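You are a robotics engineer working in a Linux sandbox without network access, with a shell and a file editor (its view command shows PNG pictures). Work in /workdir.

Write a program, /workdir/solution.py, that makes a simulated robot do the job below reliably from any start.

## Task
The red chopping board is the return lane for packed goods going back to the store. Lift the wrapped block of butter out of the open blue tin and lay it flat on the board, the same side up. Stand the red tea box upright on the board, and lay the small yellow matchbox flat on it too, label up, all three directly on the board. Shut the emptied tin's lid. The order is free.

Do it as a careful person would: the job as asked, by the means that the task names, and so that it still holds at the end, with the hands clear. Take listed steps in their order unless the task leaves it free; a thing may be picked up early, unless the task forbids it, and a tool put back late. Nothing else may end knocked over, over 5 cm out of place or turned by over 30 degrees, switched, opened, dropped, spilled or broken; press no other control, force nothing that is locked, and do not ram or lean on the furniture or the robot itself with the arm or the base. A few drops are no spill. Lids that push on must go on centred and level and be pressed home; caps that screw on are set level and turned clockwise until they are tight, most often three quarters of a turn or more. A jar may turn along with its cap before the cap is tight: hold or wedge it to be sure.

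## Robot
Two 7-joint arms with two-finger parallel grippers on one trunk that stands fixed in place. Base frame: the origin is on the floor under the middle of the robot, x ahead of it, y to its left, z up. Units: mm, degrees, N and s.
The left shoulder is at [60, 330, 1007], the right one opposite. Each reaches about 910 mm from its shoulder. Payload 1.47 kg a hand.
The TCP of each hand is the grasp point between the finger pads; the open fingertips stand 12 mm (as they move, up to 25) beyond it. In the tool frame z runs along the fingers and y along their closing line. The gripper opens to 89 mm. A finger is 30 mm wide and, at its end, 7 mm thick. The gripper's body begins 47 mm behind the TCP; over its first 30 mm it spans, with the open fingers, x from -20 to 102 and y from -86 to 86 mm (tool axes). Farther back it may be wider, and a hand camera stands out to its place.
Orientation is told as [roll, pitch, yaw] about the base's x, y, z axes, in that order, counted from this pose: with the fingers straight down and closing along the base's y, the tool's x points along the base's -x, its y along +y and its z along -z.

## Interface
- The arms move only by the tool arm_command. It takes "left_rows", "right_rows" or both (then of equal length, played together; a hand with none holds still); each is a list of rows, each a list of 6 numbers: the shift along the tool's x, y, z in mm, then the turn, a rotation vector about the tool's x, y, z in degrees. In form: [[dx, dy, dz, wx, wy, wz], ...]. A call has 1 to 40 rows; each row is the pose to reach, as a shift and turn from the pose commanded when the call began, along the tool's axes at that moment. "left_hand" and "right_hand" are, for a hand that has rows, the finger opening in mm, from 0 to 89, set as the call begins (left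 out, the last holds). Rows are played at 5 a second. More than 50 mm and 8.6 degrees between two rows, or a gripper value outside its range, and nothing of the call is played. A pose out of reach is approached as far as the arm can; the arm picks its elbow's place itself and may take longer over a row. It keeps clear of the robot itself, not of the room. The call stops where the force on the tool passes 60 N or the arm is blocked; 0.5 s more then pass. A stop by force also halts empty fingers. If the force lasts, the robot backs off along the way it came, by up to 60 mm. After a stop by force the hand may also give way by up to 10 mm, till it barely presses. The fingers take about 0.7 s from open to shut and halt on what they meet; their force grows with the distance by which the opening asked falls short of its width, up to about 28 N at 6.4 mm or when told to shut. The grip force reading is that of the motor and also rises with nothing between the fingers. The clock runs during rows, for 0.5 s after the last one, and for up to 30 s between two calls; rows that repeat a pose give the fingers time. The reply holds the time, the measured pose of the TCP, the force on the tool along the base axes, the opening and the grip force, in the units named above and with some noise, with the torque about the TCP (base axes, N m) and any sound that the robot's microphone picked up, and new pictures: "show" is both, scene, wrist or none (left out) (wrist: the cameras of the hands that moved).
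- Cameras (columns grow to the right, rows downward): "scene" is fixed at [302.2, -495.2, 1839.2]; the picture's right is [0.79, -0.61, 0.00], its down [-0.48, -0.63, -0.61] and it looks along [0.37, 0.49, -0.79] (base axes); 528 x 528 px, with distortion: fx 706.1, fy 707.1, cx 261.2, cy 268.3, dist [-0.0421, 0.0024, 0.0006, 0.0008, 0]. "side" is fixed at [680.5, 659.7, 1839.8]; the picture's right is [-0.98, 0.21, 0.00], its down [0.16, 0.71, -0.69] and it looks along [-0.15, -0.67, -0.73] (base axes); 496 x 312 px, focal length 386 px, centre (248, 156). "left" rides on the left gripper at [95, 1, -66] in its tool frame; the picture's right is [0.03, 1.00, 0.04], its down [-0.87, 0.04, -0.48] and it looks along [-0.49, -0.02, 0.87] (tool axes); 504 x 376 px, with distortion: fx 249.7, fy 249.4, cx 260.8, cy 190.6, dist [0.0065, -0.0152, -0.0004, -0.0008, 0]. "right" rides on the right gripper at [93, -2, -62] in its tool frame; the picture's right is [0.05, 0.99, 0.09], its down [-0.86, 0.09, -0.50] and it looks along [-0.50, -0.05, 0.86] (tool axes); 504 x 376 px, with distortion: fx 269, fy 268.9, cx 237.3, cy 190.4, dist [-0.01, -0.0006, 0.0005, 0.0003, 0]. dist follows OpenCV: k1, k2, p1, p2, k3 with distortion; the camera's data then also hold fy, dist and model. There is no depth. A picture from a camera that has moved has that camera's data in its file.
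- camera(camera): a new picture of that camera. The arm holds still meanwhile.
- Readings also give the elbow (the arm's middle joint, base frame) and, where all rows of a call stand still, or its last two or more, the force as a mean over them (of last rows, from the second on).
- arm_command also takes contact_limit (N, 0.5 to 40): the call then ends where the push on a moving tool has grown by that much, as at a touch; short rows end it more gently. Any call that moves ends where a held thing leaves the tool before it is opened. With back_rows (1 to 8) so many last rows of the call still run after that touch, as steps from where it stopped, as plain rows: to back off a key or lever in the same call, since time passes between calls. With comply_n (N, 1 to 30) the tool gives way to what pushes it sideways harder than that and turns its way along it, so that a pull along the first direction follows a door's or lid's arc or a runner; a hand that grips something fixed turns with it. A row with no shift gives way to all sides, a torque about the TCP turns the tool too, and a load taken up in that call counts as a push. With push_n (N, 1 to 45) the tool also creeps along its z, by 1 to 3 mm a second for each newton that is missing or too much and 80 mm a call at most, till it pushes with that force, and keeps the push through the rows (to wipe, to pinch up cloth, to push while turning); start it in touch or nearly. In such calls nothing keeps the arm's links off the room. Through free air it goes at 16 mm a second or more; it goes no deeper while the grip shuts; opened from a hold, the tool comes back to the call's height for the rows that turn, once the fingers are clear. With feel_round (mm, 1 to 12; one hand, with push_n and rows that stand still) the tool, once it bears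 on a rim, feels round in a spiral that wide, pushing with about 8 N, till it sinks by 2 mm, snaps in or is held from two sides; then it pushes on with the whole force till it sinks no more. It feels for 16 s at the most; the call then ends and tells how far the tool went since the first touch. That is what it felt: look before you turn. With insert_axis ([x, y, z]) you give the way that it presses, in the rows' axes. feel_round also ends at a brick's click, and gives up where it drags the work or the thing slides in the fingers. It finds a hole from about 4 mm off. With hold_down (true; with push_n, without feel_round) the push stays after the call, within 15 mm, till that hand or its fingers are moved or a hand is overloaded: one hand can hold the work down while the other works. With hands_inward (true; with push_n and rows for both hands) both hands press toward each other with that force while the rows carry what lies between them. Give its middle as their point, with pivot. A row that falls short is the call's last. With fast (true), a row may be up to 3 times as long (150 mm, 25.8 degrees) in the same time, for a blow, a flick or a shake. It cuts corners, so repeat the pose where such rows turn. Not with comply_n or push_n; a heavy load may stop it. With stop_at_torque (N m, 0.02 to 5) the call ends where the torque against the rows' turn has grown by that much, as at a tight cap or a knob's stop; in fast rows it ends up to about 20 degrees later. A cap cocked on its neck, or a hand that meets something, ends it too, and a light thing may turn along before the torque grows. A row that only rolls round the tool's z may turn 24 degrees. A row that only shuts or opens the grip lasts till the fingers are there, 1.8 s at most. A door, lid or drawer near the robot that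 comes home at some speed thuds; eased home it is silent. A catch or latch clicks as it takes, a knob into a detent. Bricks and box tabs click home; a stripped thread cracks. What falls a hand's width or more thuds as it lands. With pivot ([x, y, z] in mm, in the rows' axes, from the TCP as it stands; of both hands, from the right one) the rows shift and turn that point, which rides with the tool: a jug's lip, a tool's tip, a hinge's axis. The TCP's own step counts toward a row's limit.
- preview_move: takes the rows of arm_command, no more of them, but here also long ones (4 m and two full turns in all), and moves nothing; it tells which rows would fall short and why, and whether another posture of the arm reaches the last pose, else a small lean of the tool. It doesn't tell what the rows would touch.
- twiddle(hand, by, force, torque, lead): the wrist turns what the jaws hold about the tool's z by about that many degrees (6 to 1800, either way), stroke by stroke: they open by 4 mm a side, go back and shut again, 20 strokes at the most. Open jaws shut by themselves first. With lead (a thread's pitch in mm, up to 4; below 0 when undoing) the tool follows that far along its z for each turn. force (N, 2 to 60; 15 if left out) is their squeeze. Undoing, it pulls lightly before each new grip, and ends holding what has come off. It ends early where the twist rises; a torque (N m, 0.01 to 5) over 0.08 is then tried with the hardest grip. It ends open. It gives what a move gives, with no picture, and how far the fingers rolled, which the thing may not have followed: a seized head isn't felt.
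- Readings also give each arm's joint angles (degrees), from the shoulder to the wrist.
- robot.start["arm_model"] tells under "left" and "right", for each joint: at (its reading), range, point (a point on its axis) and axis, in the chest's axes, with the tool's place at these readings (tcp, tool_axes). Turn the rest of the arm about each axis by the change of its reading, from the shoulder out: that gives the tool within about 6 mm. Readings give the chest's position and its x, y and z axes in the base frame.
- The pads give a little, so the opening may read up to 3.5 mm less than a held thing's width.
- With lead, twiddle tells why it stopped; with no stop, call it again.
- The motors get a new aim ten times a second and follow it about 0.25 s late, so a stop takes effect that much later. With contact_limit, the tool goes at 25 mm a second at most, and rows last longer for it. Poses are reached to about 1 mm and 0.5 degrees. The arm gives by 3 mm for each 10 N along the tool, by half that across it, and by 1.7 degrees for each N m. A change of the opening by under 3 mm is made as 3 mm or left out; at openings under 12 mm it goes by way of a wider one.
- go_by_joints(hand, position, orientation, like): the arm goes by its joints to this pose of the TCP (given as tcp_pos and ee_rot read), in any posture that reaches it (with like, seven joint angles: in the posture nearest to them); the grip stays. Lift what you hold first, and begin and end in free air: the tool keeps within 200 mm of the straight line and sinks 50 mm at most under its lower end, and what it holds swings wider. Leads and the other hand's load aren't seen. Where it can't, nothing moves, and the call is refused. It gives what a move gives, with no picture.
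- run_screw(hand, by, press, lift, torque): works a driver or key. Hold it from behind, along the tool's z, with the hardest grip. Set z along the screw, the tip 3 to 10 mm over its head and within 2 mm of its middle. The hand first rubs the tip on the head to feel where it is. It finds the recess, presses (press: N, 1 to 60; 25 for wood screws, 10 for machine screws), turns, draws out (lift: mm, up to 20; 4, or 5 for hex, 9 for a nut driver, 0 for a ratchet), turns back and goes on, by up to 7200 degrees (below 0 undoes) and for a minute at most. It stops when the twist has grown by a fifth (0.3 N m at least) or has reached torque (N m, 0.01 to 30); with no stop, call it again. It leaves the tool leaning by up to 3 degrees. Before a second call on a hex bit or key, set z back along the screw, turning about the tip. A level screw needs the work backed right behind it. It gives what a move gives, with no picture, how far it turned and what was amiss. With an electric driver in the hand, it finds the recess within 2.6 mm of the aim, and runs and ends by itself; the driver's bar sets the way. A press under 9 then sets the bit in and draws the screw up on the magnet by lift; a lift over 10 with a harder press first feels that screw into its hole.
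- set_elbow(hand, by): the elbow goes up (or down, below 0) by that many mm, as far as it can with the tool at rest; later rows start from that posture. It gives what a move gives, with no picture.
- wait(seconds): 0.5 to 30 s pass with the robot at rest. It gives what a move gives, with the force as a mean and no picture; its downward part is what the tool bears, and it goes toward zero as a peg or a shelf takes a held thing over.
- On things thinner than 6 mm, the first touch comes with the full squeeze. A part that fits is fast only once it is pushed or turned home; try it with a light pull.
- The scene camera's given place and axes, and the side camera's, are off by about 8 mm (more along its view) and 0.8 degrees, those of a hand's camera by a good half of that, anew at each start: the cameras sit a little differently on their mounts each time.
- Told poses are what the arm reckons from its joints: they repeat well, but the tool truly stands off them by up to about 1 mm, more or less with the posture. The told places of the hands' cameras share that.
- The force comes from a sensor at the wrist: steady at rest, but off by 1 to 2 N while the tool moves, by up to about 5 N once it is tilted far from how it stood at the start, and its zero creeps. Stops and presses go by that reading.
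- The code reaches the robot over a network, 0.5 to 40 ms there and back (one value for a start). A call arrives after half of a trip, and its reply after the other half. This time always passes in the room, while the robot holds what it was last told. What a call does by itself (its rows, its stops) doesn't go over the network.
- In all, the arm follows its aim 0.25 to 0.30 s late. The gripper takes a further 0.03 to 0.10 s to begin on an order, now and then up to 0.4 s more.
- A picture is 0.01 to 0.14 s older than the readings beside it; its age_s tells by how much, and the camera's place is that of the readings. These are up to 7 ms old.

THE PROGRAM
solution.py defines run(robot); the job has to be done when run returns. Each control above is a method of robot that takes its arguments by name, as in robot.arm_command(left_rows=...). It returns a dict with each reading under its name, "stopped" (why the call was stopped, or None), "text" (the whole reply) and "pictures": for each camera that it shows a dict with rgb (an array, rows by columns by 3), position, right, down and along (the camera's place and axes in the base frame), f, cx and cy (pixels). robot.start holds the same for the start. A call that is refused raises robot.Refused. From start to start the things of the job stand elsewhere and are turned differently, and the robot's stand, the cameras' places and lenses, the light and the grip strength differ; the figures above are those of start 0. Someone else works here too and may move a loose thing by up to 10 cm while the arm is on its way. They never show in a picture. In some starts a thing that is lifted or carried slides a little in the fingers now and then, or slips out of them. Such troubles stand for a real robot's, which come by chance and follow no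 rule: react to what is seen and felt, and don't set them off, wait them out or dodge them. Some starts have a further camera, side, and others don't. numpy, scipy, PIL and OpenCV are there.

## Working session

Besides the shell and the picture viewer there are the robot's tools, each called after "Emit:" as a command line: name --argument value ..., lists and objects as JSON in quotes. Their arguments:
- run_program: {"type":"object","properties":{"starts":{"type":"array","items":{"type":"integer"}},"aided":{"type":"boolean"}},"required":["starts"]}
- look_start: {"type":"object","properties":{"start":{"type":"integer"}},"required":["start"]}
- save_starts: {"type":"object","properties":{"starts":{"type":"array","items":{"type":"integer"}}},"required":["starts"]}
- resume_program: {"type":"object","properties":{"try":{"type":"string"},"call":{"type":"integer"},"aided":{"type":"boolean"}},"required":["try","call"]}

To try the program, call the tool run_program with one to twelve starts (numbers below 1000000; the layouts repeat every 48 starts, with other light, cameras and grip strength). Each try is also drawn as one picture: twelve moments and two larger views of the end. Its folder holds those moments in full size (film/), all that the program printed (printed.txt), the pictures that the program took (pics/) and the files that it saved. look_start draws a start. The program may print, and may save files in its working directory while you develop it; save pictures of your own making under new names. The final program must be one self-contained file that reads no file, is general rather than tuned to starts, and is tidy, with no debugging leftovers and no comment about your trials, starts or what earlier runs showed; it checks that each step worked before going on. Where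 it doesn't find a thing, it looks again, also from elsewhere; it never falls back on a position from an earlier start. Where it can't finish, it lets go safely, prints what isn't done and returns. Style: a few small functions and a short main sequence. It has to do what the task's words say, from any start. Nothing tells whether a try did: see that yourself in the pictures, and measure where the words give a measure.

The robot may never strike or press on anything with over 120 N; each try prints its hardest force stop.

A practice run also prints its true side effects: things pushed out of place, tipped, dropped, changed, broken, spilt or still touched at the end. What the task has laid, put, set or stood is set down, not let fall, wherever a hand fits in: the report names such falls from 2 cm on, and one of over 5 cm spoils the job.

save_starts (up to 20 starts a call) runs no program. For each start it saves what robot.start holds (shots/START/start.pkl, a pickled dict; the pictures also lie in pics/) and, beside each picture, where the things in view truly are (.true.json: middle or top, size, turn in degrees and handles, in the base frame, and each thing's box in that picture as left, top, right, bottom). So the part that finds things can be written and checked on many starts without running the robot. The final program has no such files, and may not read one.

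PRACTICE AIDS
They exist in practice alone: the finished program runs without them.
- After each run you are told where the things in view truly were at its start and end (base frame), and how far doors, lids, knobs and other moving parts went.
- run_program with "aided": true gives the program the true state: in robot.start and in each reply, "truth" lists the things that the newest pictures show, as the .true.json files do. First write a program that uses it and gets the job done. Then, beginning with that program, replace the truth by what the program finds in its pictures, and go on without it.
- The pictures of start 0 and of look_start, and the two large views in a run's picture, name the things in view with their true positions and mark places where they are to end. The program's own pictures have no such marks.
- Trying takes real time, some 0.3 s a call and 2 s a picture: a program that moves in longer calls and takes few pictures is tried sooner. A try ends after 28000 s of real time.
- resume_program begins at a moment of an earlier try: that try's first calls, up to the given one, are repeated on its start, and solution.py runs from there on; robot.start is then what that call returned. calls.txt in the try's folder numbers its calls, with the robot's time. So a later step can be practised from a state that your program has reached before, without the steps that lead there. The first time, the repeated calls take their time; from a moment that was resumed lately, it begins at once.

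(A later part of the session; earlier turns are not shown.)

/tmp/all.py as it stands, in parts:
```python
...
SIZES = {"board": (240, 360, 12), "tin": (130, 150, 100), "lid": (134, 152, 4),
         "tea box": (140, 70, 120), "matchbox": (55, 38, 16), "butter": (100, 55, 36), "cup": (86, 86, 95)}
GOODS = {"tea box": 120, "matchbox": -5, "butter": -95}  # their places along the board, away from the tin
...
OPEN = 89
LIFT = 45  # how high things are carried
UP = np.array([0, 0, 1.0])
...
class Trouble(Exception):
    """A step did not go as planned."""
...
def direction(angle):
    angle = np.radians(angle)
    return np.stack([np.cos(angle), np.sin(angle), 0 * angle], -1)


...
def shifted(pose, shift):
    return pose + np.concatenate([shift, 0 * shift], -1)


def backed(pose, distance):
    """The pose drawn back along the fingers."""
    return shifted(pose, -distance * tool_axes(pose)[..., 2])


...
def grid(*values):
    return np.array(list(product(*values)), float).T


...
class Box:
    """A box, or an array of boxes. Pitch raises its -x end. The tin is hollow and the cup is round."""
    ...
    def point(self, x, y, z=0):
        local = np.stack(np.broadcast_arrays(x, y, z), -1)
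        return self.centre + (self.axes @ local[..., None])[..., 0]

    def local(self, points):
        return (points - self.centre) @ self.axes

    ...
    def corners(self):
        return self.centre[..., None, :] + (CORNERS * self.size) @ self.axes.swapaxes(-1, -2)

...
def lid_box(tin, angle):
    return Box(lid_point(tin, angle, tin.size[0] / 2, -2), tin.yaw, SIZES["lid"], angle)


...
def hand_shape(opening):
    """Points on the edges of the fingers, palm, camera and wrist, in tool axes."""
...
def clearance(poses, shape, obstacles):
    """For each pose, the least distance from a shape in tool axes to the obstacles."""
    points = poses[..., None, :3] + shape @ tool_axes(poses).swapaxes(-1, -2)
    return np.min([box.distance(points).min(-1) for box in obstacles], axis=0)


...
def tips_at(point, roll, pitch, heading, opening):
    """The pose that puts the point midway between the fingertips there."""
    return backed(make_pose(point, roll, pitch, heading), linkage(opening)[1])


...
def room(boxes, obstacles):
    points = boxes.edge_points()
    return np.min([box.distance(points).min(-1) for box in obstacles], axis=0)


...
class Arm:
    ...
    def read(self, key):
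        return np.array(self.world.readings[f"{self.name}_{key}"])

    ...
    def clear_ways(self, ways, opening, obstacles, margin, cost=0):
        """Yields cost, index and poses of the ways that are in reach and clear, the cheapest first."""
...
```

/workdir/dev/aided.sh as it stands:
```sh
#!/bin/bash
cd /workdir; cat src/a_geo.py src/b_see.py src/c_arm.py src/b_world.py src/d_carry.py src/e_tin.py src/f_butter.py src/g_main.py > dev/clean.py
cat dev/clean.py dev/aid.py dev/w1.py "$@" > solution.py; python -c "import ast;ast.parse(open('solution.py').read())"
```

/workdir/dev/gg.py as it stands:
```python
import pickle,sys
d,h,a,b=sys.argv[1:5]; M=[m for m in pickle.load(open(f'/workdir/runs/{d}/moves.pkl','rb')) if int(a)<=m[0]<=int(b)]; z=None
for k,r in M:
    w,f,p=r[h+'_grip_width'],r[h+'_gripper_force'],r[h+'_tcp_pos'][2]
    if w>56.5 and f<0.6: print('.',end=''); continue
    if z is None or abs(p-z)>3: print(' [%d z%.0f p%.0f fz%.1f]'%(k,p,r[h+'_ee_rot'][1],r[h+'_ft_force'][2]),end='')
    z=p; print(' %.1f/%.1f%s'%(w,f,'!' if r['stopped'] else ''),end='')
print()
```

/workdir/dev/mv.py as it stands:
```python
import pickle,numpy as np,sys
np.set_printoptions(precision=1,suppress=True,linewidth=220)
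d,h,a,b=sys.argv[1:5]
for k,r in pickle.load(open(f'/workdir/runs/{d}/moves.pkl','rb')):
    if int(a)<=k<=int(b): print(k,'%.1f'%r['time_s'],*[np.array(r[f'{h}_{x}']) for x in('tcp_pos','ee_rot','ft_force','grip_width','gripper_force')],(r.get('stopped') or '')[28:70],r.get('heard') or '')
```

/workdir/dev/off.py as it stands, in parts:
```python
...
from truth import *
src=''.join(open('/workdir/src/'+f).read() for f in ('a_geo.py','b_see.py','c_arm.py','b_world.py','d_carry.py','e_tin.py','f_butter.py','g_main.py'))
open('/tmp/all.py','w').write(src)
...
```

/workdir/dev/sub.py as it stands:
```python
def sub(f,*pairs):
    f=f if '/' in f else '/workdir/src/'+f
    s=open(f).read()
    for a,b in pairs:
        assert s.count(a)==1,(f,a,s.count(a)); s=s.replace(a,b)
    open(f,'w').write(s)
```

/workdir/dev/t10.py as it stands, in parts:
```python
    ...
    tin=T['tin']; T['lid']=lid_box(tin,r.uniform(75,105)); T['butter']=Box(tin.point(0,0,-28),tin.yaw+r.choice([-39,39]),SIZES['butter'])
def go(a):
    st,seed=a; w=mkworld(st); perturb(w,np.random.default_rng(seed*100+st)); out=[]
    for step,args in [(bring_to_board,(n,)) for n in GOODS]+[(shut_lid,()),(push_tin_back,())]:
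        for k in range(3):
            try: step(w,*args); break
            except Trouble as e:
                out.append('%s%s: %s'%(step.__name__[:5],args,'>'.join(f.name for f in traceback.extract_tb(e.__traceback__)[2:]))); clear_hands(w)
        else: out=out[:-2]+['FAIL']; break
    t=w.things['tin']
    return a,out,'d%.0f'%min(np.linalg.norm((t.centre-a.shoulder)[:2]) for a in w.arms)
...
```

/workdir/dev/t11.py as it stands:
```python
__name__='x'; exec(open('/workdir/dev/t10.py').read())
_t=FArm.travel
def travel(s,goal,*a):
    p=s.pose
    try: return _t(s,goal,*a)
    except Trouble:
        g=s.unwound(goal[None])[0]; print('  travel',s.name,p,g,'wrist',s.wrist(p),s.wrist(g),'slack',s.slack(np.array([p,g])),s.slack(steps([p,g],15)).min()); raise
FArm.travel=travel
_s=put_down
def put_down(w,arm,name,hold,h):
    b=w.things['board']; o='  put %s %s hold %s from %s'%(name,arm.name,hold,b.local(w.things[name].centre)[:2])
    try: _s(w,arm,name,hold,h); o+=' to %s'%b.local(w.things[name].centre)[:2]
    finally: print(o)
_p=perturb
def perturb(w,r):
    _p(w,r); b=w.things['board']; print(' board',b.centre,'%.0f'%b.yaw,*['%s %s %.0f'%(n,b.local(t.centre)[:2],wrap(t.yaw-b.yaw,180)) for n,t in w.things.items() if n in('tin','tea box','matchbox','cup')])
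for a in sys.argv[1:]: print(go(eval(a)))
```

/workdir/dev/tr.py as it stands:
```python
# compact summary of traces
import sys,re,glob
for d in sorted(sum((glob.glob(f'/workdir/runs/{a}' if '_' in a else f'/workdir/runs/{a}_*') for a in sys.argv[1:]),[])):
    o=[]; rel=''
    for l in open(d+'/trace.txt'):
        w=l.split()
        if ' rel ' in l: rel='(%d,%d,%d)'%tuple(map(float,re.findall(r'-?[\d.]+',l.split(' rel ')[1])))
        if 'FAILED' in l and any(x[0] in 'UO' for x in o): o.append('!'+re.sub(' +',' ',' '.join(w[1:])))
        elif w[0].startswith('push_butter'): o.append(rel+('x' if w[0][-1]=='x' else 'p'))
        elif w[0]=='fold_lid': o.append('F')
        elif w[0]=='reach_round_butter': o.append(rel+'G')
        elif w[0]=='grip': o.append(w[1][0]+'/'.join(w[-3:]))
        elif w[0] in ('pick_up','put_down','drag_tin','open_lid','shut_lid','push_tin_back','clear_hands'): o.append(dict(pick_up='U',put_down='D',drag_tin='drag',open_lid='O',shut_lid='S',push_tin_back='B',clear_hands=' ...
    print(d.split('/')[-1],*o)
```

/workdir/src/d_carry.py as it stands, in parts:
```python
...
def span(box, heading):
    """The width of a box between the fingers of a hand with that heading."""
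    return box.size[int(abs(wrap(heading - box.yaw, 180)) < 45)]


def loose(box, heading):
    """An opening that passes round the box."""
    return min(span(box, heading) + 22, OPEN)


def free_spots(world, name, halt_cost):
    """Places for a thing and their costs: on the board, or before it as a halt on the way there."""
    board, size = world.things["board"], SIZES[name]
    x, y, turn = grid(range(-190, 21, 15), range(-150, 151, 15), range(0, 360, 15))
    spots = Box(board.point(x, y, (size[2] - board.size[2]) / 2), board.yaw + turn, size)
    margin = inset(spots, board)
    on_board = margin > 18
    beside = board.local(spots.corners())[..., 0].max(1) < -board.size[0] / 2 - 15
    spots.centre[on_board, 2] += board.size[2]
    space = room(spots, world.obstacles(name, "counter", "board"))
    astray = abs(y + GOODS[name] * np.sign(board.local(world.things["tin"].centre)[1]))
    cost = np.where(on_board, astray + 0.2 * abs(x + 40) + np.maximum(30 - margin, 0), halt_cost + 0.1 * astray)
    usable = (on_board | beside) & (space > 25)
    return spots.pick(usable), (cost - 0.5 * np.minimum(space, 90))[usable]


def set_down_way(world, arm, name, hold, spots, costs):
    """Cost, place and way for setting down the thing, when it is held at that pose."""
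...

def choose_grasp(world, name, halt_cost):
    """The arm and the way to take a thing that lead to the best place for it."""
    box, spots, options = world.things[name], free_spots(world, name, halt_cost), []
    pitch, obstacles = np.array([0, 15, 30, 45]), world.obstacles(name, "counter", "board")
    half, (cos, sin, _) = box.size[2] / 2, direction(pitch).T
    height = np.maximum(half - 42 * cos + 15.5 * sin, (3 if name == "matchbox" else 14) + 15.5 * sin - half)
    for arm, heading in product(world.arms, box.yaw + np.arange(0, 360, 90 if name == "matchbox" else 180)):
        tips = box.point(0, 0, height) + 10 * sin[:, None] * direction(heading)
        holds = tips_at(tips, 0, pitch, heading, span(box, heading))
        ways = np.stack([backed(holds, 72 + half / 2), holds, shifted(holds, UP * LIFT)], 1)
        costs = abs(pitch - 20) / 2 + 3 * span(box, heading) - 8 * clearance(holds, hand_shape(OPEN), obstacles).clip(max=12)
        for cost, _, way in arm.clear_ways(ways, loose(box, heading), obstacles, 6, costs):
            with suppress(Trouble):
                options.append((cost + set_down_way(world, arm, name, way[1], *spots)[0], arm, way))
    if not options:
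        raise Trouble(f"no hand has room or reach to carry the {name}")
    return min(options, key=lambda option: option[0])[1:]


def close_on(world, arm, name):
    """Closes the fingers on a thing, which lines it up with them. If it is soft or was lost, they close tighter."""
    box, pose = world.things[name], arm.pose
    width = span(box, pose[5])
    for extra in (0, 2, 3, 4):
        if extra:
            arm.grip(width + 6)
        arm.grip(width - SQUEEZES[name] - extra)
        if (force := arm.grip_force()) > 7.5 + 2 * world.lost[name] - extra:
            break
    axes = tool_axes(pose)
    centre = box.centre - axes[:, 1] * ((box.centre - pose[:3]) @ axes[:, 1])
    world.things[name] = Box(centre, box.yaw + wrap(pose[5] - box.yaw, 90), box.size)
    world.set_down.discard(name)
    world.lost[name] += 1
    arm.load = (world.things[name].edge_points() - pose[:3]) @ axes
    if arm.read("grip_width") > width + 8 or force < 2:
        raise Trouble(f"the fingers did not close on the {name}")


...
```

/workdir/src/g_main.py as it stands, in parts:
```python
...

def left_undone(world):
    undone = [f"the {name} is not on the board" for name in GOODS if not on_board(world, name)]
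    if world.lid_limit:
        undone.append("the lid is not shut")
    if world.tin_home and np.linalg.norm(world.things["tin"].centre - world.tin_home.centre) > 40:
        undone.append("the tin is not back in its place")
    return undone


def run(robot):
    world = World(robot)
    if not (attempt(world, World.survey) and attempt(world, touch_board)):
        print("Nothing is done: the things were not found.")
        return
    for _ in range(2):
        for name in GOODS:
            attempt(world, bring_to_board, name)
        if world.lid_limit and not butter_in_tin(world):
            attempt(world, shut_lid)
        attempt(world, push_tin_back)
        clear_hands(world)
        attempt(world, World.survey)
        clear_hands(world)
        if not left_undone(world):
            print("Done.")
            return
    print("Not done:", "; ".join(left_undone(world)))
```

```bash
cd /workdir && cat > /tmp/p.py <<'E'
import sys; sys.path.insert(0,'/workdir/dev')
from sub import sub
sub('d_carry.py',("grid(range(-190, 21, 15), range(-150, 151, 15), range(0, 360, 15))","grid(range(-190, 51, 15), range(-240, 241, 15), range(0, 360, 15))"),
("    beside = board.local(spots.corners())[..., 0].max(1) < -board.size[0] / 2 - 15\n","    beside = (x < -80) & (room(spots, [board]) > 15)\n"),
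("""    cost = np.where(on_board, astray + 0.2 * abs(x + 40) + np.maximum(30 - margin, 0), halt_cost + 0.1 * astray)
""","""    remote = 2 * (x - 20).clip(0) + 0.3 * (abs(y) - 150).clip(0)
    cost = remote + np.where(on_board, astray + 0.2 * abs(x + 40) + (30 - margin).clip(0), halt_cost + 0.1 * astray)
"""))
s=open('/workdir/src/d_carry.py').read()
a=s.index('def choose_grasp'); b=s.index('def close_on')
s=s[:a]+'''def grasps(world, name, along, margin):
    """Yields cost, arm and way for taking a thing, that share of its length off its middle."""
    box, obstacles = world.things[name], world.obstacles(name, "counter", "board")
    pitch = np.array([0, 15, 30, 45])
    half, (cos, sin, _) = box.size[2] / 2, direction(pitch).T
    height = np.maximum(half - 42 * cos + 15.5 * sin, (3 if name == "matchbox" else 14) + 15.5 * sin - half)
    for arm, heading in product(world.arms, box.yaw + np.arange(0, 360, 90 if name == "matchbox" else 180)):
        tips = box.point(0, 0, height) + (10 * sin[:, None] + along * span(box, heading + 90)) * direction(heading)
        holds = tips_at(tips, 0, pitch, heading, span(box, heading))
        ways = np.stack([backed(holds, 72 + half / 2), holds, shifted(holds, UP * LIFT)], 1)
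        space = clearance(holds, hand_shape(OPEN), obstacles).clip(max=12)
        costs = abs(pitch - 20) / 2 + 3 * span(box, heading) - 8 * space
        for cost, _, way in arm.clear_ways(ways, loose(box, heading), obstacles, margin, costs):
            yield cost, arm, way


def choose_grasp(world, name, halt_cost):
    """The arm and the way to take a thing that lead to the best place for it."""
    spots, options = free_spots(world, name, halt_cost), []
    for margin, along in product((6, 2), (0, -0.2, 0.2, -0.35, 0.35)):
        for cost, arm, way in grasps(world, name, along, margin):
            with suppress(Trouble):
                options.append((cost + set_down_way(world, arm, name, way[1], *spots)[0], arm, way))
        if options:
            return min(options, key=lambda option: option[0])[1:]
    raise Trouble(f"no hand has room or reach to carry the {name}")


'''+s[b:]
open('/workdir/src/d_carry.py','w').write(s)
sub('g_main.py',('''def left_undone(world):''','''def carrying_order(world):
    """The tall tea box goes first, unless it would then stand nearer to the matchbox than it does now."""
    board, tea_box, matchbox = (world.things[name] for name in ("board", "tea box", "matchbox"))
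    later = board.point(-40, lane(world, "tea box"))
    now, then = np.linalg.norm(([tea_box.centre, later] - matchbox.centre)[:, :2], axis=1)
    return ["matchbox", "tea box", "butter"] if then < min(now, 200) else ["tea box", "matchbox", "butter"]


def left_undone(world):'''),("        for name in GOODS:\n            attempt","        for name in carrying_order(world):\n            attempt"))
sub('d_carry.py',('''def free_spots(''','''def lane(world, name):
    """Where along the board a thing belongs."""
    return -GOODS[name] * np.sign(world.things["board"].local(world.things["tin"].centre)[1])


def free_spots('''),('abs(y + GOODS[name] * np.sign(board.local(world.things["tin"].centre)[1]))','abs(y - lane(world, name))'))
sub('/workdir/dev/t10.py',("for n in GOODS]","for n in carrying_order(w)]"),("def perturb(w,r):\n","def perturb(w,r):\n    if os.environ.get('REAL'): return real(w,r)\n"),("def go(a):","""def real(w,r):
    T=w.things; n=carrying_order(w)[0]
    for _ in range(100):
        c=replace(T[n],centre=T[n].centre+r.uniform(50,100)*direction(r.uniform(0,360)),yaw=T[n].yaw+r.uniform(-25,25))
        if room(c,w.obstacles(n,'counter','lid','butter'))>8 and T['board'].local(c.centre)[0]>-310 and (room(T['matchbox'],[c])>8 or n=='matchbox'): T[n]=c; break
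    tin=T['tin']; T['lid']=lid_box(tin,r.uniform(75,105)); T['butter']=Box(tin.point(0,0,-28),tin.yaw+r.choice([-39,39]),SIZES['butter'])
def go(a):"""))
E
python /tmp/p.py; cd dev; python t11.py 1,2 1,3 1,10 32,20 17,21 35,21 29,22 27,24 | grep '^(('; REAL=1 timeout 540 python t10.py 0 6
```

```text
((1, 2), [], 'd564')
((1, 3), [], 'd528')
((1, 10), [], 'd583')
((32, 20), [], 'd632')
((17, 21), [], 'd613')
((35, 21), ["bring('butter',): put_down>put_down>set_down_way>best_way", 'FAIL'], 'd607')
((29, 22), [], 'd737')
((27, 24), [], 'd693')
(1, 4) d571 bring('matchbox',): put_down>travel FAIL
210 runs
```

```bash
cd /workdir/dev; REAL=1 python t11.py 1,4 | uniq; time timeout 540 python t10.py 30 35
```

```text
 board [440. 660. 904.] 37 tin [ -20.9 -343. ] 17 tea box [-190.7 -324.6] -24 matchbox [-92.3 325.2] 39 cup [-194.  268.] -37
  put tea box left hold [ 478.9  285.  1005.4    0.    30.    13. ] from [-190.7 -324.6] to [-25. 120.]
  put matchbox left hold [170.6 864.1 925.1   0.    0.   75.9] from [-92.3 325.2] to [-40. -15.]
  put butter left hold [583.2 313.2 942.    0.    1.4 -87.1] from [ -94.6 -363.6] to [-190. -120.]
  put butter left hold [357.5 450.2 937.1   0.   15.   -8. ] from [-190. -120.] to [ -40. -105.]
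((1, 4), [], 'd571')
(4, 30) d610 bring('butter',): put_down>set_down_way>best_way FAIL
(5, 31) d523 bring('butter',):  FAIL
(35, 34) d611 bring('butter',): put_down>set_down_way>best_way FAIL
175 runs
real	5m40.354s
user	10m47.244s
sys	0m24.524s
```

```bash
cd /workdir/dev; python t11.py 5,31 4,30 35,34 | uniq; cd ..; dev/aided.sh
```

```text
 board [727.5  87.3 898. ] -5 tin [ -65.9 -339.7] 4 tea box [-229.8 -298.8] 50 matchbox [-203.1  286.2] -68 cup [-230.  366.] 4
  put tea box right hold [ 470.  -196.2 1006.3    0.    45.    45.2] from [-229.8 -298.8] to [-10.  75.]
  put matchbox left hold [549.4 385.5 922.3   0.   15.  107.7] from [-203.1  286.2] to [-190.  -15.]
  put matchbox right hold [530.3  90.1 923.6   0.   30.  -19.6] from [-190.  -15.] to [  5. -45.]
  put butter right hold [ 576.4 -245.7  939.     0.     0.  -139.3] from [-123.7 -344.1] to [-190.  -90.]
  put butter right hold [528.5  11.  931.1   0.   15.   40.4] from [-190.  -90.] to [-190.  -90.]
((5, 31), ["bring('butter',): ", 'FAIL'], 'd523')
 board [831.6 147.2 911. ] 1 tin [ -63.  -313.7] -3 tea box [-230.5 -334.7] 11 matchbox [-258.    -7.5] 6 cup [-236.  314.] -5
  put tea box left hold [ 601.9 -193.3 1019.3    0.    45.    12.3] from [-230.5 -334.7] to [-25. 120.]
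  put matchbox left hold [566.8 133.7 936.6   0.   30.    6.8] from [-258.    -7.5] to [-40. -15.]
  put butter right hold [ 646.9 -164.   952.     0.     0.   139.3] from [-190.8 -307.5]
((4, 30), ["bring('butter',): put_down>put_down>set_down_way>best_way", 'FAIL'], 'd610')
 board [774.9 198.6 909. ] 8 tin [ -74.6 -302.9] -7 tea box [-225.8  145.4] -31 matchbox [-179.   236.2] 0 cup [-158.  324.] -13
  put tea box left hold [ 527.6  313.5 1010.4    0.    30.   -23.4] from [-225.8  145.4] to [  5. 120.]
  put matchbox left hold [565.9 405.1 931.1   0.   15.   97.9] from [-179.   236.2] to [-40. -15.]
  put butter right hold [ 630.9 -112.8  950.     0.     0.   141.6] from [-185.1 -288.8]
((35, 34), ["bring('butter',): put_down>put_down>set_down_way>best_way", 'FAIL'], 'd611')
```

Emit:
run_program --starts '[64,65,68,69,70,71,72,73,75,77,81,82]' --aided true

```text
start 64: the program crashed; ended at 1171 s after 606 calls; force stops 0; side effects: tea box broken; picture: runs/063_start64/film.png
truly, at the start (base frame, mm): butter middle [725.0, -187.0, 920.0], turned -29.0 degrees; chopping board middle [774.0, 144.0, 904.0], turned -178.0 degrees; tea box middle [528.0, -131.0, 958.0], turned -94.0 degrees; matchbox middle [482.0, 338.0, 906.0], turned -144.0 degrees; pantry tin lid middle [788.0, -173.0, 1065.0], turned to 81.9 degrees (shut 0.0, open 105.0)
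truly, at the end (base frame, mm): butter middle [755.0, 40.0, 928.0], turned -13.0 degrees; chopping board middle [776.0, 143.0, 904.0], turned -178.0 degrees; tea box middle [496.0, -135.0, 958.0], turned -93.0 degrees; matchbox middle [737.0, 143.0, 918.0], turned 167.0 degrees; pantry tin lid middle [726.0, -171.0, 1003.0], turned to -0.0 degrees (shut 0.0, open 105.0)
truly, parts that move: pantry tin lid turns from 0 (shut) to 105 (open) degrees: 81.9 at the start, -0 to 101.4 on the way, -0 at the end; matchbox tray slides from 0 (shut) to 38 (open) mm: 0 at the start, 0 to 0 on the way, 0 at the end; gas cooker oven knob turns from 0 (shut) to 210 (open) degrees: 0 at the start, 0 to 0 on the way, 0 at the end; gas cooker small ring knob turns from 0 (shut) to 160 (open) degrees: 0 at the start, 0 to 0 on the way, 0 at the end
bring_to_board: the fingers did not close on the tea box
bring_to_board: the fingers did not close on the tea box
bring_to_board: the fingers did not close on the tea box
bring_to_board: the fingers did not close on the tea box
bring_to_board: the fingers did not close on the tea box
bring_to_board: the fingers did not close on the tea box
shut_lid: the right hand has no room or reach
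bring_to_board: the fingers did not close on the tea box
bring_to_board: the fingers did not close on the tea box
bring_to_board: the fingers did not close on the tea box
bring_to_board: the fingers did not close on the tea box
bring_to_board: the fingers did not close on the tea box
t=1171 calls 606
too long

start 65: the program ran to its end; ended at 344 s after 162 calls; force stops 0; side effects: none; picture: runs/063_start65/film.png
truly, at the start (base frame, mm): butter middle [710.0, -198.0, 928.0], turned -155.0 degrees; chopping board middle [662.0, 195.0, 912.0], turned -175.0 degrees; tea box middle [522.0, -156.0, 966.0], turned -51.0 degrees; matchbox middle [475.0, 299.0, 914.0], turned 81.0 degrees; pantry tin lid middle [785.0, -227.0, 1073.0], turned to 97.3 degrees (shut 0.0, open 105.0); matchbox tray middle [475.0, 299.0, 911.0], slid to 0.0 (shut 0.0, open 38.0); mate cup middle [485.0, 432.0, 953.0], turned 167.0 degrees
truly, at the end (base frame, mm): butter middle [644.0, 88.0, 936.0], turned 170.0 degrees; chopping board middle [663.0, 195.0, 912.0], turned -175.0 degrees; tea box middle [626.0, 312.0, 978.0], turned 4.0 degrees; matchbox middle [621.0, 191.0, 926.0], turned -11.0 degrees; pantry tin lid middle [707.0, -216.0, 1010.0], turned to -0.0 degrees (shut 0.0, open 105.0); mate cup middle [485.0, 432.0, 953.0], turned 167.0 degrees; kettle lid middle [543.0, 673.0, 1056.0], turned -174.0 degrees; matchbox tray middle [621.0, 191.0, 923.0], slid to 0.0 (shut 0.0, open 38.0); coffee cup middle [796.0, 278.0, 1401.0], turned -144.0 degrees; pantry tin middle [708.0, -216.0, 956.0], turned -99.0 degrees; stove kettle middle [545.0, 699.0, 1025.0], turned -94.0 degrees
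truly, parts that move: pantry tin lid turns from 0 (shut) to 105 (open) degrees: 97.3 at the start, -0 to 101.2 on the way, -0 at the end; matchbox tray slides from 0 (shut) to 38 (open) mm: 0 at the start, 0 to 0 on the way, 0 at the end; gas cooker oven knob turns from 0 (shut) to 210 (open) degrees: -0 at the start, -0 to -0 on the way, -0 at the end; gas cooker small ring knob turns from 0 (shut) to 160 (open) degrees: -0 at the start, -0 to -0 on the way, -0 at the end
Done.
t=344 calls 162

start 68: the program ran to its end; ended at 370 s after 178 calls; force stops 0; side effects: none; picture: runs/063_start68/film.png
truly, at the start (base frame, mm): butter middle [640.0, -231.0, 931.0], turned 135.0 degrees; chopping board middle [760.0, 88.0, 915.0], turned 167.0 degrees; tea box middle [517.0, 13.0, 969.0], turned 92.0 degrees; matchbox middle [721.0, 413.0, 917.0], turned -99.0 degrees; pantry tin lid middle [725.0, -230.0, 1075.0], turned to 97.6 degrees (shut 0.0, open 105.0)
truly, at the end (base frame, mm): 
truly, parts that move: pantry tin lid turns from 0 (shut) to 105 (open) degrees: 97.6 at the start, -0 to 102.8 on the way, -0 at the end; matchbox tray slides from 0 (shut) to 38 (open) mm: 0 at the start, 0 to 0 on the way, 0 at the end; gas cooker oven knob turns from 0 (shut) to 210 (open) degrees: 0 at the start, 0 to 0 on the way, 0 at the end
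Done.
t=370 calls 178

start 69: the program ran to its end; ended at 405 s after 190 calls; force stops 0; side effects: none; picture: runs/063_start69/film.png
truly, at the start (base frame, mm): butter middle [671.0, -153.0, 925.0], turned 151.0 degrees; chopping board middle [731.0, 184.0, 909.0], turned 168.0 degrees; tea box middle [506.0, -167.0, 963.0], turned 105.0 degrees; matchbox middle [548.0, 399.0, 911.0], turned 177.0 degrees; pantry tin lid middle [748.0, -141.0, 1070.0], turned to 99.5 degrees (shut 0.0, open 105.0)
truly, at the end (base frame, mm): 
truly, parts that move: pantry tin lid turns from 0 (shut) to 105 (open) degrees: 99.5 at the start, -0 to 102 on the way, -0 at the end; matchbox tray slides from 0 (shut) to 38 (open) mm: 0 at the start, 0 to 0 on the way, 0 at the end
bring_to_board: the tea box is not to be seen
Done.
t=405 calls 190

start 70: the program ran to its end; ended at 382 s after 175 calls; force stops 0; side effects: none; picture: runs/063_start70/film.png
truly, at the start (base frame, mm): butter middle [693.0, -143.0, 920.0], turned -41.0 degrees; chopping board middle [743.0, 204.0, 904.0], turned -172.0 degrees; tea box middle [509.0, 45.0, 958.0], turned 58.0 degrees; matchbox middle [555.0, 216.0, 906.0], turned -115.0 degrees; pantry tin lid middle [762.0, -141.0, 1066.0], turned to 88.8 degrees (shut 0.0, open 105.0); matchbox tray middle [555.0, 216.0, 904.0], slid to 0.0 (shut 0.0, open 38.0)
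truly, at the end (base frame, mm): butter middle [731.0, 97.0, 928.0], turned 173.0 degrees; chopping board middle [743.0, 204.0, 904.0], turned -172.0 degrees; tea box middle [698.0, 319.0, 970.0], turned 8.0 degrees; matchbox middle [700.0, 199.0, 918.0], turned 173.0 degrees; pantry tin lid middle [699.0, -152.0, 1003.0], turned to -0.0 degrees (shut 0.0, open 105.0); mate cup middle [560.0, 535.0, 946.0], turned -165.0 degrees; coffee cup middle [796.0, 348.0, 1393.0], turned -147.0 degrees; matchbox tray middle [700.0, 199.0, 916.0], slid to 0.0 (shut 0.0, open 38.0)
truly, parts that move: pantry tin lid turns from 0 (shut) to 105 (open) degrees: 88.8 at the start, -0 to 101.3 on the way, -0 at the end; matchbox tray slides from 0 (shut) to 38 (open) mm: 0 at the start, 0 to 0 on the way, 0 at the end
Done.
t=382 calls 175

start 71: the program ran to its end; ended at 458 s after 211 calls; force stops 0; side effects: none; picture: runs/063_start71/film.png
truly, at the start (base frame, mm): butter middle [704.0, -175.0, 928.0], turned -113.0 degrees; chopping board middle [752.0, 172.0, 912.0], turned 176.0 degrees; tea box middle [536.0, -75.0, 966.0], turned 86.0 degrees; matchbox middle [533.0, 302.0, 914.0], turned -7.0 degrees; pantry tin lid middle [772.0, -155.0, 1074.0], turned to 85.0 degrees (shut 0.0, open 105.0); matchbox tray middle [533.0, 302.0, 912.0], slid to 0.0 (shut 0.0, open 38.0)
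truly, at the end (base frame, mm): butter middle [718.0, 65.0, 936.0], turned -19.0 degrees; chopping board middle [753.0, 172.0, 912.0], turned 176.0 degrees; tea box middle [733.0, 289.0, 978.0], turned 176.0 degrees; matchbox middle [710.0, 171.0, 926.0], turned -19.0 degrees; pantry tin lid middle [714.0, -158.0, 1011.0], turned to -0.0 degrees (shut 0.0, open 105.0); mate cup middle [547.0, 440.0, 954.0], turned -167.0 degrees; coffee cup middle [804.0, 321.0, 1401.0], turned -148.0 degrees; lid middle [847.0, -277.0, 1188.0], turned 144.0 degrees
truly, parts that move: pantry tin lid turns from 0 (shut) to 105 (open) degrees: 85 at the start, -0 to 103.2 on the way, -0 at the end; matchbox tray slides from 0 (shut) to 38 (open) mm: 0 at the start, 0 to 0 on the way, 0 at the end
Done.
t=458 calls 211

start 72: the program ran to its end; ended at 572 s after 278 calls; force stops 0; side effects: none; picture: runs/063_start72/film.png
truly, at the start (base frame, mm): butter middle [685.0, -211.0, 927.0], turned -1.0 degrees; chopping board middle [779.0, 68.0, 911.0], turned 167.0 degrees; tea box middle [484.0, -77.0, 965.0], turned -64.0 degrees; matchbox middle [567.0, 342.0, 913.0], turned 50.0 degrees; pantry tin lid middle [740.0, -251.0, 1073.0], turned to 85.0 degrees (shut 0.0, open 105.0)
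truly, at the end (base frame, mm): 
truly, parts that move: pantry tin lid turns from 0 (shut) to 105 (open) degrees: 85 at the start, -0 to 102 on the way, -0 at the end; matchbox tray slides from 0 (shut) to 38 (open) mm: 0 at the start, 0 to 0.3 on the way, 0.3 at the end
bring_to_board: stopped in row 11 (left hand): the held thing left the tool; the commanded pose is now the measured one
bring_to_board: stopped in row 4 (left hand): the held thing left the tool; the commanded pose is now the measured one
bring_to_board: stopped in row 4 (left hand): the held thing left the tool; the commanded pose is now the measured one
bring_to_board: stopped in row 2 (right hand): the held thing left the tool; the commanded pose is now the measured one
Done.
t=572 calls 278

start 73: the program crashed; ended at 1147 s after 602 calls; force stops 0; side effects: tea box broken; picture: runs/063_start73/film.png
truly, at the start (base frame, mm): butter middle [706.0, -290.0, 923.0], turned 117.0 degrees; chopping board middle [788.0, -11.0, 907.0], turned 163.0 degrees; tea box middle [587.0, 175.0, 961.0], turned -88.0 degrees; matchbox middle [728.0, 238.0, 909.0], turned -178.0 degrees; pantry tin lid middle [784.0, -318.0, 1066.0], turned to 104.3 degrees (shut 0.0, open 105.0)
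truly, at the end (base frame, mm): 
truly, parts that move: pantry tin lid turns from 0 (shut) to 105 (open) degrees: 104.3 at the start, -0 to 104.5 on the way, -0 at the end; gas cooker oven knob turns from 0 (shut) to 210 (open) degrees: 0 at the start, 0 to 0 on the way, 0 at the end; matchbox tray slides from 0 (shut) to 38 (open) mm: 0 at the start, 0 to 0 on the way, 0 at the end
bring_to_board: the fingers did not close on the tea box
bring_to_board: the fingers did not close on the tea box
bring_to_board: the fingers did not close on the tea box
bring_to_board: the fingers did not close on the tea box
bring_to_board: the fingers did not close on the tea box
bring_to_board: the fingers did not close on the tea box
bring_to_board: the fingers did not close on the tea box
bring_to_board: the fingers did not close on the tea box
bring_to_board: the fingers did not close on the tea box
bring_to_board: the fingers did not close on the tea box
bring_to_board: the fingers did not close on the tea box
bring_to_board: the fingers did not close on the tea box
t=1147 calls 602
too long

start 75: the program ran to its end; ended at 441 s after 211 calls; force stops 0; side effects: none; picture: runs/063_start75/film.png
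truly, at the start (base frame, mm): butter middle [690.0, -121.0, 931.0], turned 39.0 degrees; chopping board middle [752.0, 185.0, 915.0], turned -174.0 degrees; tea box middle [522.0, 140.0, 969.0], turned -116.0 degrees; matchbox middle [562.0, 398.0, 917.0], turned 54.0 degrees; pantry tin lid middle [769.0, -101.0, 1074.0], turned to 102.7 degrees (shut 0.0, open 105.0)
truly, at the end (base frame, mm): butter middle [725.0, 74.0, 939.0], turned 156.0 degrees; chopping board middle [752.0, 185.0, 915.0], turned -174.0 degrees; tea box middle [715.0, 300.0, 981.0], turned 6.0 degrees; matchbox middle [714.0, 179.0, 929.0], turned -24.0 degrees; pantry tin lid middle [675.0, -122.0, 1013.0], turned to -0.0 degrees (shut 0.0, open 105.0); mate cup middle [510.0, 532.0, 956.0], turned -149.0 degrees; coffee cup middle [811.0, 349.0, 1404.0], turned -148.0 degrees; lid middle [856.0, -250.0, 1191.0], turned -148.0 degrees; pantry tin middle [675.0, -122.0, 959.0], turned -78.0 degrees
truly, parts that move: pantry tin lid turns from 0 (shut) to 105 (open) degrees: 102.7 at the start, -0 to 102.9 on the way, -0 at the end; matchbox tray slides from 0 (shut) to 38 (open) mm: 0 at the start, 0 to 0 on the way, 0 at the end; gas cooker oven knob turns from 0 (shut) to 210 (open) degrees: 0 at the start, 0 to 0 on the way, 0 at the end; gas cooker small ring knob turns from 0 (shut) to 160 (open) degrees: 0 at the start, 0 to 0 on the way, 0 at the end
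bring_to_board: stopped in row 6 (right hand): the held thing left the tool; the commanded pose is now the measured one
Done.
t=441 calls 211

start 77: the program ran to its end; ended at 518 s after 243 calls; force stops 0; side effects: none; picture: runs/063_start77/film.png
truly, at the start (base frame, mm): butter middle [768.0, -213.0, 927.0], turned -59.0 degrees; chopping board middle [823.0, 91.0, 911.0], turned 161.0 degrees; tea box middle [572.0, -87.0, 965.0], turned -137.0 degrees; matchbox middle [612.0, 51.0, 913.0], turned 32.0 degrees; pantry tin lid middle [828.0, -229.0, 1072.0], turned to 80.7 degrees (shut 0.0, open 105.0)
truly, at the end (base frame, mm): butter middle [753.0, 5.0, 935.0], turned 161.0 degrees; chopping board middle [823.0, 91.0, 911.0], turned 161.0 degrees; tea box middle [841.0, 210.0, 977.0], turned 160.0 degrees; matchbox middle [782.0, 90.0, 925.0], turned -19.0 degrees; pantry tin lid middle [775.0, -226.0, 1009.0], turned to -0.0 degrees (shut 0.0, open 105.0); mate cup middle [645.0, 461.0, 952.0], turned -166.0 degrees
truly, parts that move: pantry tin lid turns from 0 (shut) to 105 (open) degrees: 80.7 at the start, -0 to 104 on the way, -0 at the end; matchbox tray slides from 0 (shut) to 38 (open) mm: 0 at the start, 0 to 0.1 on the way, 0.1 at the end; gas cooker oven knob turns from 0 (shut) to 210 (open) degrees: 0 at the start, 0 to 0 on the way, 0 at the end
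bring_to_board: stopped in row 8 (left hand): the held thing left the tool; the commanded pose is now the measured one
Done.
t=518 calls 243

start 81: the program ran to its end; ended at 576 s after 263 calls; force stops 0; side effects: none; picture: runs/063_start81/film.png
truly, at the start (base frame, mm): butter middle [728.0, -135.0, 920.0], turned 0.0 degrees; chopping board middle [677.0, 252.0, 904.0], turned -7.0 degrees; tea box middle [590.0, -48.0, 958.0], turned -96.0 degrees; matchbox middle [445.0, 466.0, 906.0], turned 122.0 degrees; pantry tin lid middle [795.0, -138.0, 1066.0], turned to 85.0 degrees (shut 0.0, open 105.0)
truly, at the end (base frame, mm): butter middle [623.0, 154.0, 928.0], turned -7.0 degrees; chopping board middle [678.0, 252.0, 904.0], turned -7.0 degrees; tea box middle [666.0, 375.0, 970.0], turned -7.0 degrees; matchbox middle [633.0, 242.0, 918.0], turned 83.0 degrees; pantry tin lid middle [728.0, -149.0, 1003.0], turned to -0.0 degrees (shut 0.0, open 105.0); mate cup middle [525.0, 533.0, 946.0], turned -146.0 degrees; coffee cup middle [786.0, 354.0, 1393.0], turned -143.0 degrees; matchbox tray middle [633.0, 242.0, 916.0], slid to 0.0 (shut 0.0, open 38.0)
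truly, parts that move: pantry tin lid turns from 0 (shut) to 105 (open) degrees: 85 at the start, -0 to 105 on the way, -0 at the end; matchbox tray slides from 0 (shut) to 38 (open) mm: 0 at the start, 0 to 0 on the way, 0 at the end; gas cooker oven knob turns from 0 (shut) to 210 (open) degrees: 0 at the start, 0 to 0 on the way, 0 at the end; gas cooker small ring knob turns from 0 (shut) to 160 (open) degrees: 0 at the start, 0 to 0 on the way, 0 at the end; gas cooker third ring knob turns from 0 (shut) to 160 (open) degrees: 0 at the start, 0 to 0 on the way, 0 at the end
Done.
t=576 calls 263

start 82: the program ran to its end; ended at 461 s after 210 calls; force stops 0; side effects: none; picture: runs/063_start82/film.png
truly, at the start (base frame, mm): butter middle [669.0, -189.0, 924.0], turned -175.0 degrees; chopping board middle [752.0, 123.0, 908.0], turned -180.0 degrees; tea box middle [495.0, 17.0, 962.0], turned -160.0 degrees; matchbox middle [510.0, 336.0, 910.0], turned 40.0 degrees; pantry tin lid middle [743.0, -168.0, 1069.0], turned to 98.3 degrees (shut 0.0, open 105.0)
truly, at the end (base frame, mm): 
truly, parts that move: pantry tin lid turns from 0 (shut) to 105 (open) degrees: 98.3 at the start, -0 to 105 on the way, -0 at the end; matchbox tray slides from 0 (shut) to 38 (open) mm: 0 at the start, 0 to 0 on the way, 0 at the end
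Done.
t=461 calls 210
```

```bash
cd /workdir && python dev/tr.py 063 | cut -c1-420; for s in 64 73; do python dev/gg.py 063_start$s left 0 110 | sed 's/\.\.\.*/../g' | cut -c1-600; done;  python dev/mv.py 063_start64 left 26 48 | cut -c1-130; python dev/mv.py 063_start73 left 26 44 | cut -c1-130
```

```text
063_start64 t62/62.4/0.0 CLEAR48 t62/62.1/0.3 CLEAR88 t62/62.1/1.2 CLEAR129 t62/62.4/0.4 CLEAR166 t62/62.1/0.6 CLEAR205 t62/62.4/0.6 CLEAR245 m35/38.1/16.1 U D drag O (-5,-14,-28)G b49/51.7/10.0 D b49/51.7/9.3 U D F CLEAR355 S B CLEAR392 CLEAR410 t62/62.1/0.0 CLEAR434 t62/62.4/0.1 CLEAR472 t62/62.4/0.7 CLEAR512 t62/62.4/0.8 CLEAR552 t62/62.4/0.5 CLEAR590
063_start65 m35/37.9/16.0 U D t66/68.8/10.5 U D drag O (-4,16,34)G b49/52.4/11.8 D b49/52.4/12.6 U D F S B CLEAR146 CLEAR162
063_start68 m35/38.0/19.5 U D t64/66.8/8.9 U D drag O (-8,6,-50)p (0,14,-42)G b49/51.2/8.2 D b47/50.0/9.6 U D F S B CLEAR164 CLEAR178
063_start69 m35/38.0/18.8 U D !tea box FAILED 0.37 CLEAR48 !butter FAILED 0.43 t66/68.8/8.5 U D drag O (0,-11,-28)G b47/51.2/11.5 D b47/50.8/11.3 U D F S B CLEAR176 CLEAR190
063_start70 m35/38.0/16.0 U D t66/69.2/8.2 U D drag O (-2,14,-52)p (5,17,-45)G b49/53.1/11.5 D b49/53.1/11.0 U D F S B CLEAR160 CLEAR175
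063_start71 m33/37.9/21.3 U D t66/70.1/7.5 U D drag O (-8,-12,62)p (7,-16,48)x (7,-16,48)p (-5,-5,48)p (3,-9,44)G b47/49.7/6.6 D b47/49.7/5.5 U D F S B CLEAR196 CLEAR211
063_start72 t66/69.2/10.3 U D m35/38.0/16.6 U CLEAR51 !butter FAILED 0.53 m35/38.0/16.4 CLEAR79 !butter FAILED 0.63 m35/38.0/17.1 CLEAR108 !butter FAILED 0.62 m35/38.0/17.2 U D drag O (-5,16,21)p (-1,7,29)G b47/50.5/10.6 CLEAR190 b47/50.5/10.3 U D F S B CLEAR263 CLEAR278
063_start73 m35/38.1/18.3 U D t62/62.4/0.0 CLEAR63 !butter FAILED 0.41 t62/62.4/0.3 CLEAR101 !butter FAILED 0.45 t62/62.4/0.3 CLEAR138 !butter FAILED 0.45 t62/62.4/0.2 CLEAR175 !butter FAILED 0.46 t62/62.4/0.3 CLEAR212 !butter FAILED 0.46 t62/62.1/0.0 CLEAR249 !butter FAILED 0.44 drag O (0,0,-44)G b49/51.6/9.6 D b49/51.6/9.3 U D F S B CLEAR351 CLEAR367 t62/62.4/0.1 CLEAR391 t62/62.4/0.1 CLEAR430 t62/62.4/0.3 CLEAR469
063_start75 m35/38.0/16.3 U D t66/69.2/8.9 U D drag O (-1,1,26)G b47/49.9/9.8 CLEAR97 O (0,-1,29)G b47/49.9/9.1 D b47/49.9/8.7 U D F S B CLEAR196 CLEAR211
063_start77 t66/69.6/9.6 U D t66/69.6/9.3 U D m35/38.0/16.0 U CLEAR71 !butter FAILED 0.63 m35/38.0/16.6 U D drag O (-3,14,-58)p (7,16,-49)p (7,15,-48)x (7,14,-47)x (8,14,-47)p (4,11,-45)G b49/53.6/13.7 D b49/53.6/13.0 U D F S B CLEAR229 CLEAR243
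063_start81 t66/69.4/7.9 U D m52/54.7/18.5 U D drag O (-3,13,-10)x (-3,13,-10)p (-3,12,-11)x (-3,11,-12)x (-3,11,-12)p drag (-3,10,-13)x (-3,10,-13)x (-3,10,-13)p (-3,6,-16)p drag (-4,4,-19)p drag (-4,-1,-23)p (-4,2,-26)G b49/52.4/9.4 D b49/52.4/8.9 U D F S B CLEAR247 CLEAR263
063_start82 t64/66.8/7.1 U D m35/38.0/17.2 U D drag O (2,-18,4)p (3,-5,-5)p (4,15,-26)x (4,15,-26)x (4,15,-27)x (4,15,-27)x (4,15,-27)p (3,11,-25)p (-2,-4,-35)G b49/52.7/11.2 D b49/52.5/10.7 U D F S B CLEAR195 CLEAR210
.. [30 z1005 p30 fz0.0] 67.2/5.7 67.2/5.8 67.2/5.6.. 62.1/0.7..
.. [28 z930 p15 fz-0.1] 38.1/18.3 38.1/17.9 38.1/18.3 [31 z975 p15 fz-0.5] 38.1/17.9 38.1/18.0 38.1/18.0 [34 z947 p15 fz0.6] 38.1/17.9! 38.1/17.2!.. [50 z1015 p45 fz2.0] 64.5/1.0 64.5/0.8.. 66.0/0.7..
27 73.2 [ 531.2  -75.6 1094. ] [ 0.2 30.1 87. ] [ 0.6  0.1 -0.7] 88.7 0.1  
28 77.9 [ 529.  -126.  1004.9] [ 0.2 30.1 86.9] [ 0.6 -0.4 -0.5] 88.7 0.0  
30 80.5 [ 529.  -125.2 1005.2] [ 0.2 30.1 87. ] [0.6 0.2 0. ] 67.2 5.7  
31 81.7 [ 529.  -125.2 1005.2] [ 0.2 30.1 87. ] [0.5 0.1 0. ] 67.2 5.8  
32 82.9 [ 529.  -125.3 1005.2] [ 0.2 30.1 87. ] [ 0.5 -0.1  0.4] 67.2 5.6  
33 84.7 [ 529.3 -125.4 1004.4] [ 0.2 30.1 87. ] [ 0.7 -0.3 -0.4] 76.0 0.0  
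34 87.1 [ 528.7 -125.1 1003.8] [ 0.1 29.9 86.9] [ 0.5 -0.4 -0.9] 63.6 0.2 : the held thing left the tool; the comman crack
35 88.3 [ 528.7 -125.1 1003.8] [ 0.  29.9 86.9] [ 0.7 -0.2 -0.6] 63.6 0.1  
36 89.5 [ 528.7 -125.1 1003.8] [ 0.  29.9 86.8] [ 0.7 -0.1 -0.6] 63.6 0.1  
37 91.3 [ 528.7 -125.1 1003.8] [ 0.  29.9 86.8] [ 0.9 -0.4 -0.8] 75.7 0.0  
38 93.0 [ 528.7 -125.1 1003.8] [ 0.  29.9 86.8] [ 0.8 -0.2 -0.5] 62.4 0.1  
39 94.2 [ 528.7 -125.1 1003.8] [ 0.  29.9 86.8] [ 0.6 -0.3 -0.6] 62.4 0.0  
40 95.5 [ 528.7 -125.1 1003.8] [ 0.  29.9 86.8] [ 0.5 -0.3 -0.6] 62.4 0.1  
41 97.2 [ 528.7 -125.1 1003.8] [ 0.  29.9 86.8] [ 0.7 -0.1 -0.5] 75.7 0.1  
42 99.0 [ 528.7 -125.1 1003.8] [ 0.  30.  86.9] [ 0.8 -0.1 -0.7] 62.4 0.1  
43 100.2 [ 528.7 -125.1 1003.8] [ 0.  29.9 86.8] [ 0.5 -0.3 -0.4] 62.4 0.0  
44 101.4 [ 528.7 -125.1 1003.8] [ 0.  29.9 86.8] [ 0.5 -0.1 -0.7] 62.4 0.0  
45 103.2 [ 528.7 -125.1 1003.8] [ 0.  29.9 86.8] [ 0.5 -0.1 -0.6] 77.5 0.0  
46 104.5 [ 529.  -125.4 1062.7] [ 0.  29.9 86.9] [ 0.6 -0.3 -0.6] 77.5 0.0  
47 108.7 [ 429.9  350.8 1239.9] [  0.2  44.9 164.8] [-0.6 -0.1 -1.9] 77.5 0.0  
48 110.4 [ 429.7  349.8 1240.1] [  0.2  44.9 164.8] [-0.6 -0.2 -1.8] 88.4 0.1  
26 71.5 [724.1 238.  930.8] [  -0.3   15.  -177.9] [-0.5  0.2  0. ] 60.0 0.0  
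28 73.5 [724.  238.2 930.5] [  -0.3   15.  -177.9] [-0.5  0.1 -0.1] 38.1 18.3  
29 74.7 [724.  238.2 930.5] [  -0.3   15.  -177.9] [-0.6  0.   0.1] 38.1 17.9  
30 75.9 [724.  238.2 930.5] [  -0.3   15.  -177.9] [-0.5  0.1  0. ] 38.1 18.3  
31 77.8 [723.4 237.8 975.4] [  -0.2   14.7 -177.9] [-0.6  0.  -0.5] 38.1 17.9  
32 81.5 [734.6   6.1 976.8] [ -0.3  15.2 148.1] [-0.7 -0.2  0.2] 38.1 18.0  
33 82.4 [734.6   6.4 976.9] [ -0.3  15.2 148.1] [-0.6 -0.2  0.5] 38.1 18.0  
34 84.5 [733.6   6.1 947.4] [ -0.2  15.2 148.1] [-0.4 -0.2  0.6] 38.1 17.9 : the force on the tool changed by as much 
35 85.5 [733.4   6.3 947. ] [ -0.2  15.1 148.1] [-0.7  0.3  0.5] 38.1 17.2 : the force on the tool changed by as much 
36 87.5 [733.5   6.2 947. ] [ -0.3  15.2 148.1] [-0.6 -0.1  0.5] 60.3 0.0  
37 89.1 [ 717.5   16.2 1018.2] [ -0.2  15.1 148.1] [-0.7  0.  -0.1] 60.3 0.0  
38 91.0 [ 717.6   16.3 1019.5] [ -0.2  15.1 148.1] [-0.8  0.   0. ] 88.8 0.1  
40 96.1 [ 585.3  254.7 1088.2] [ 0.1 45.  91.9] [ 0.3 -2.1  1.3] 88.8 0.1  
42 97.0 [ 584.2  254.5 1086.9] [ 0.2 45.  92.1] [ 0.2 -1.8  1.5] 88.8 0.1  
43 101.8 [ 588.1  183.8 1014.5] [-0.3 45.  92.1] [ 0.  -1.8  1.3] 88.8 0.0  
```

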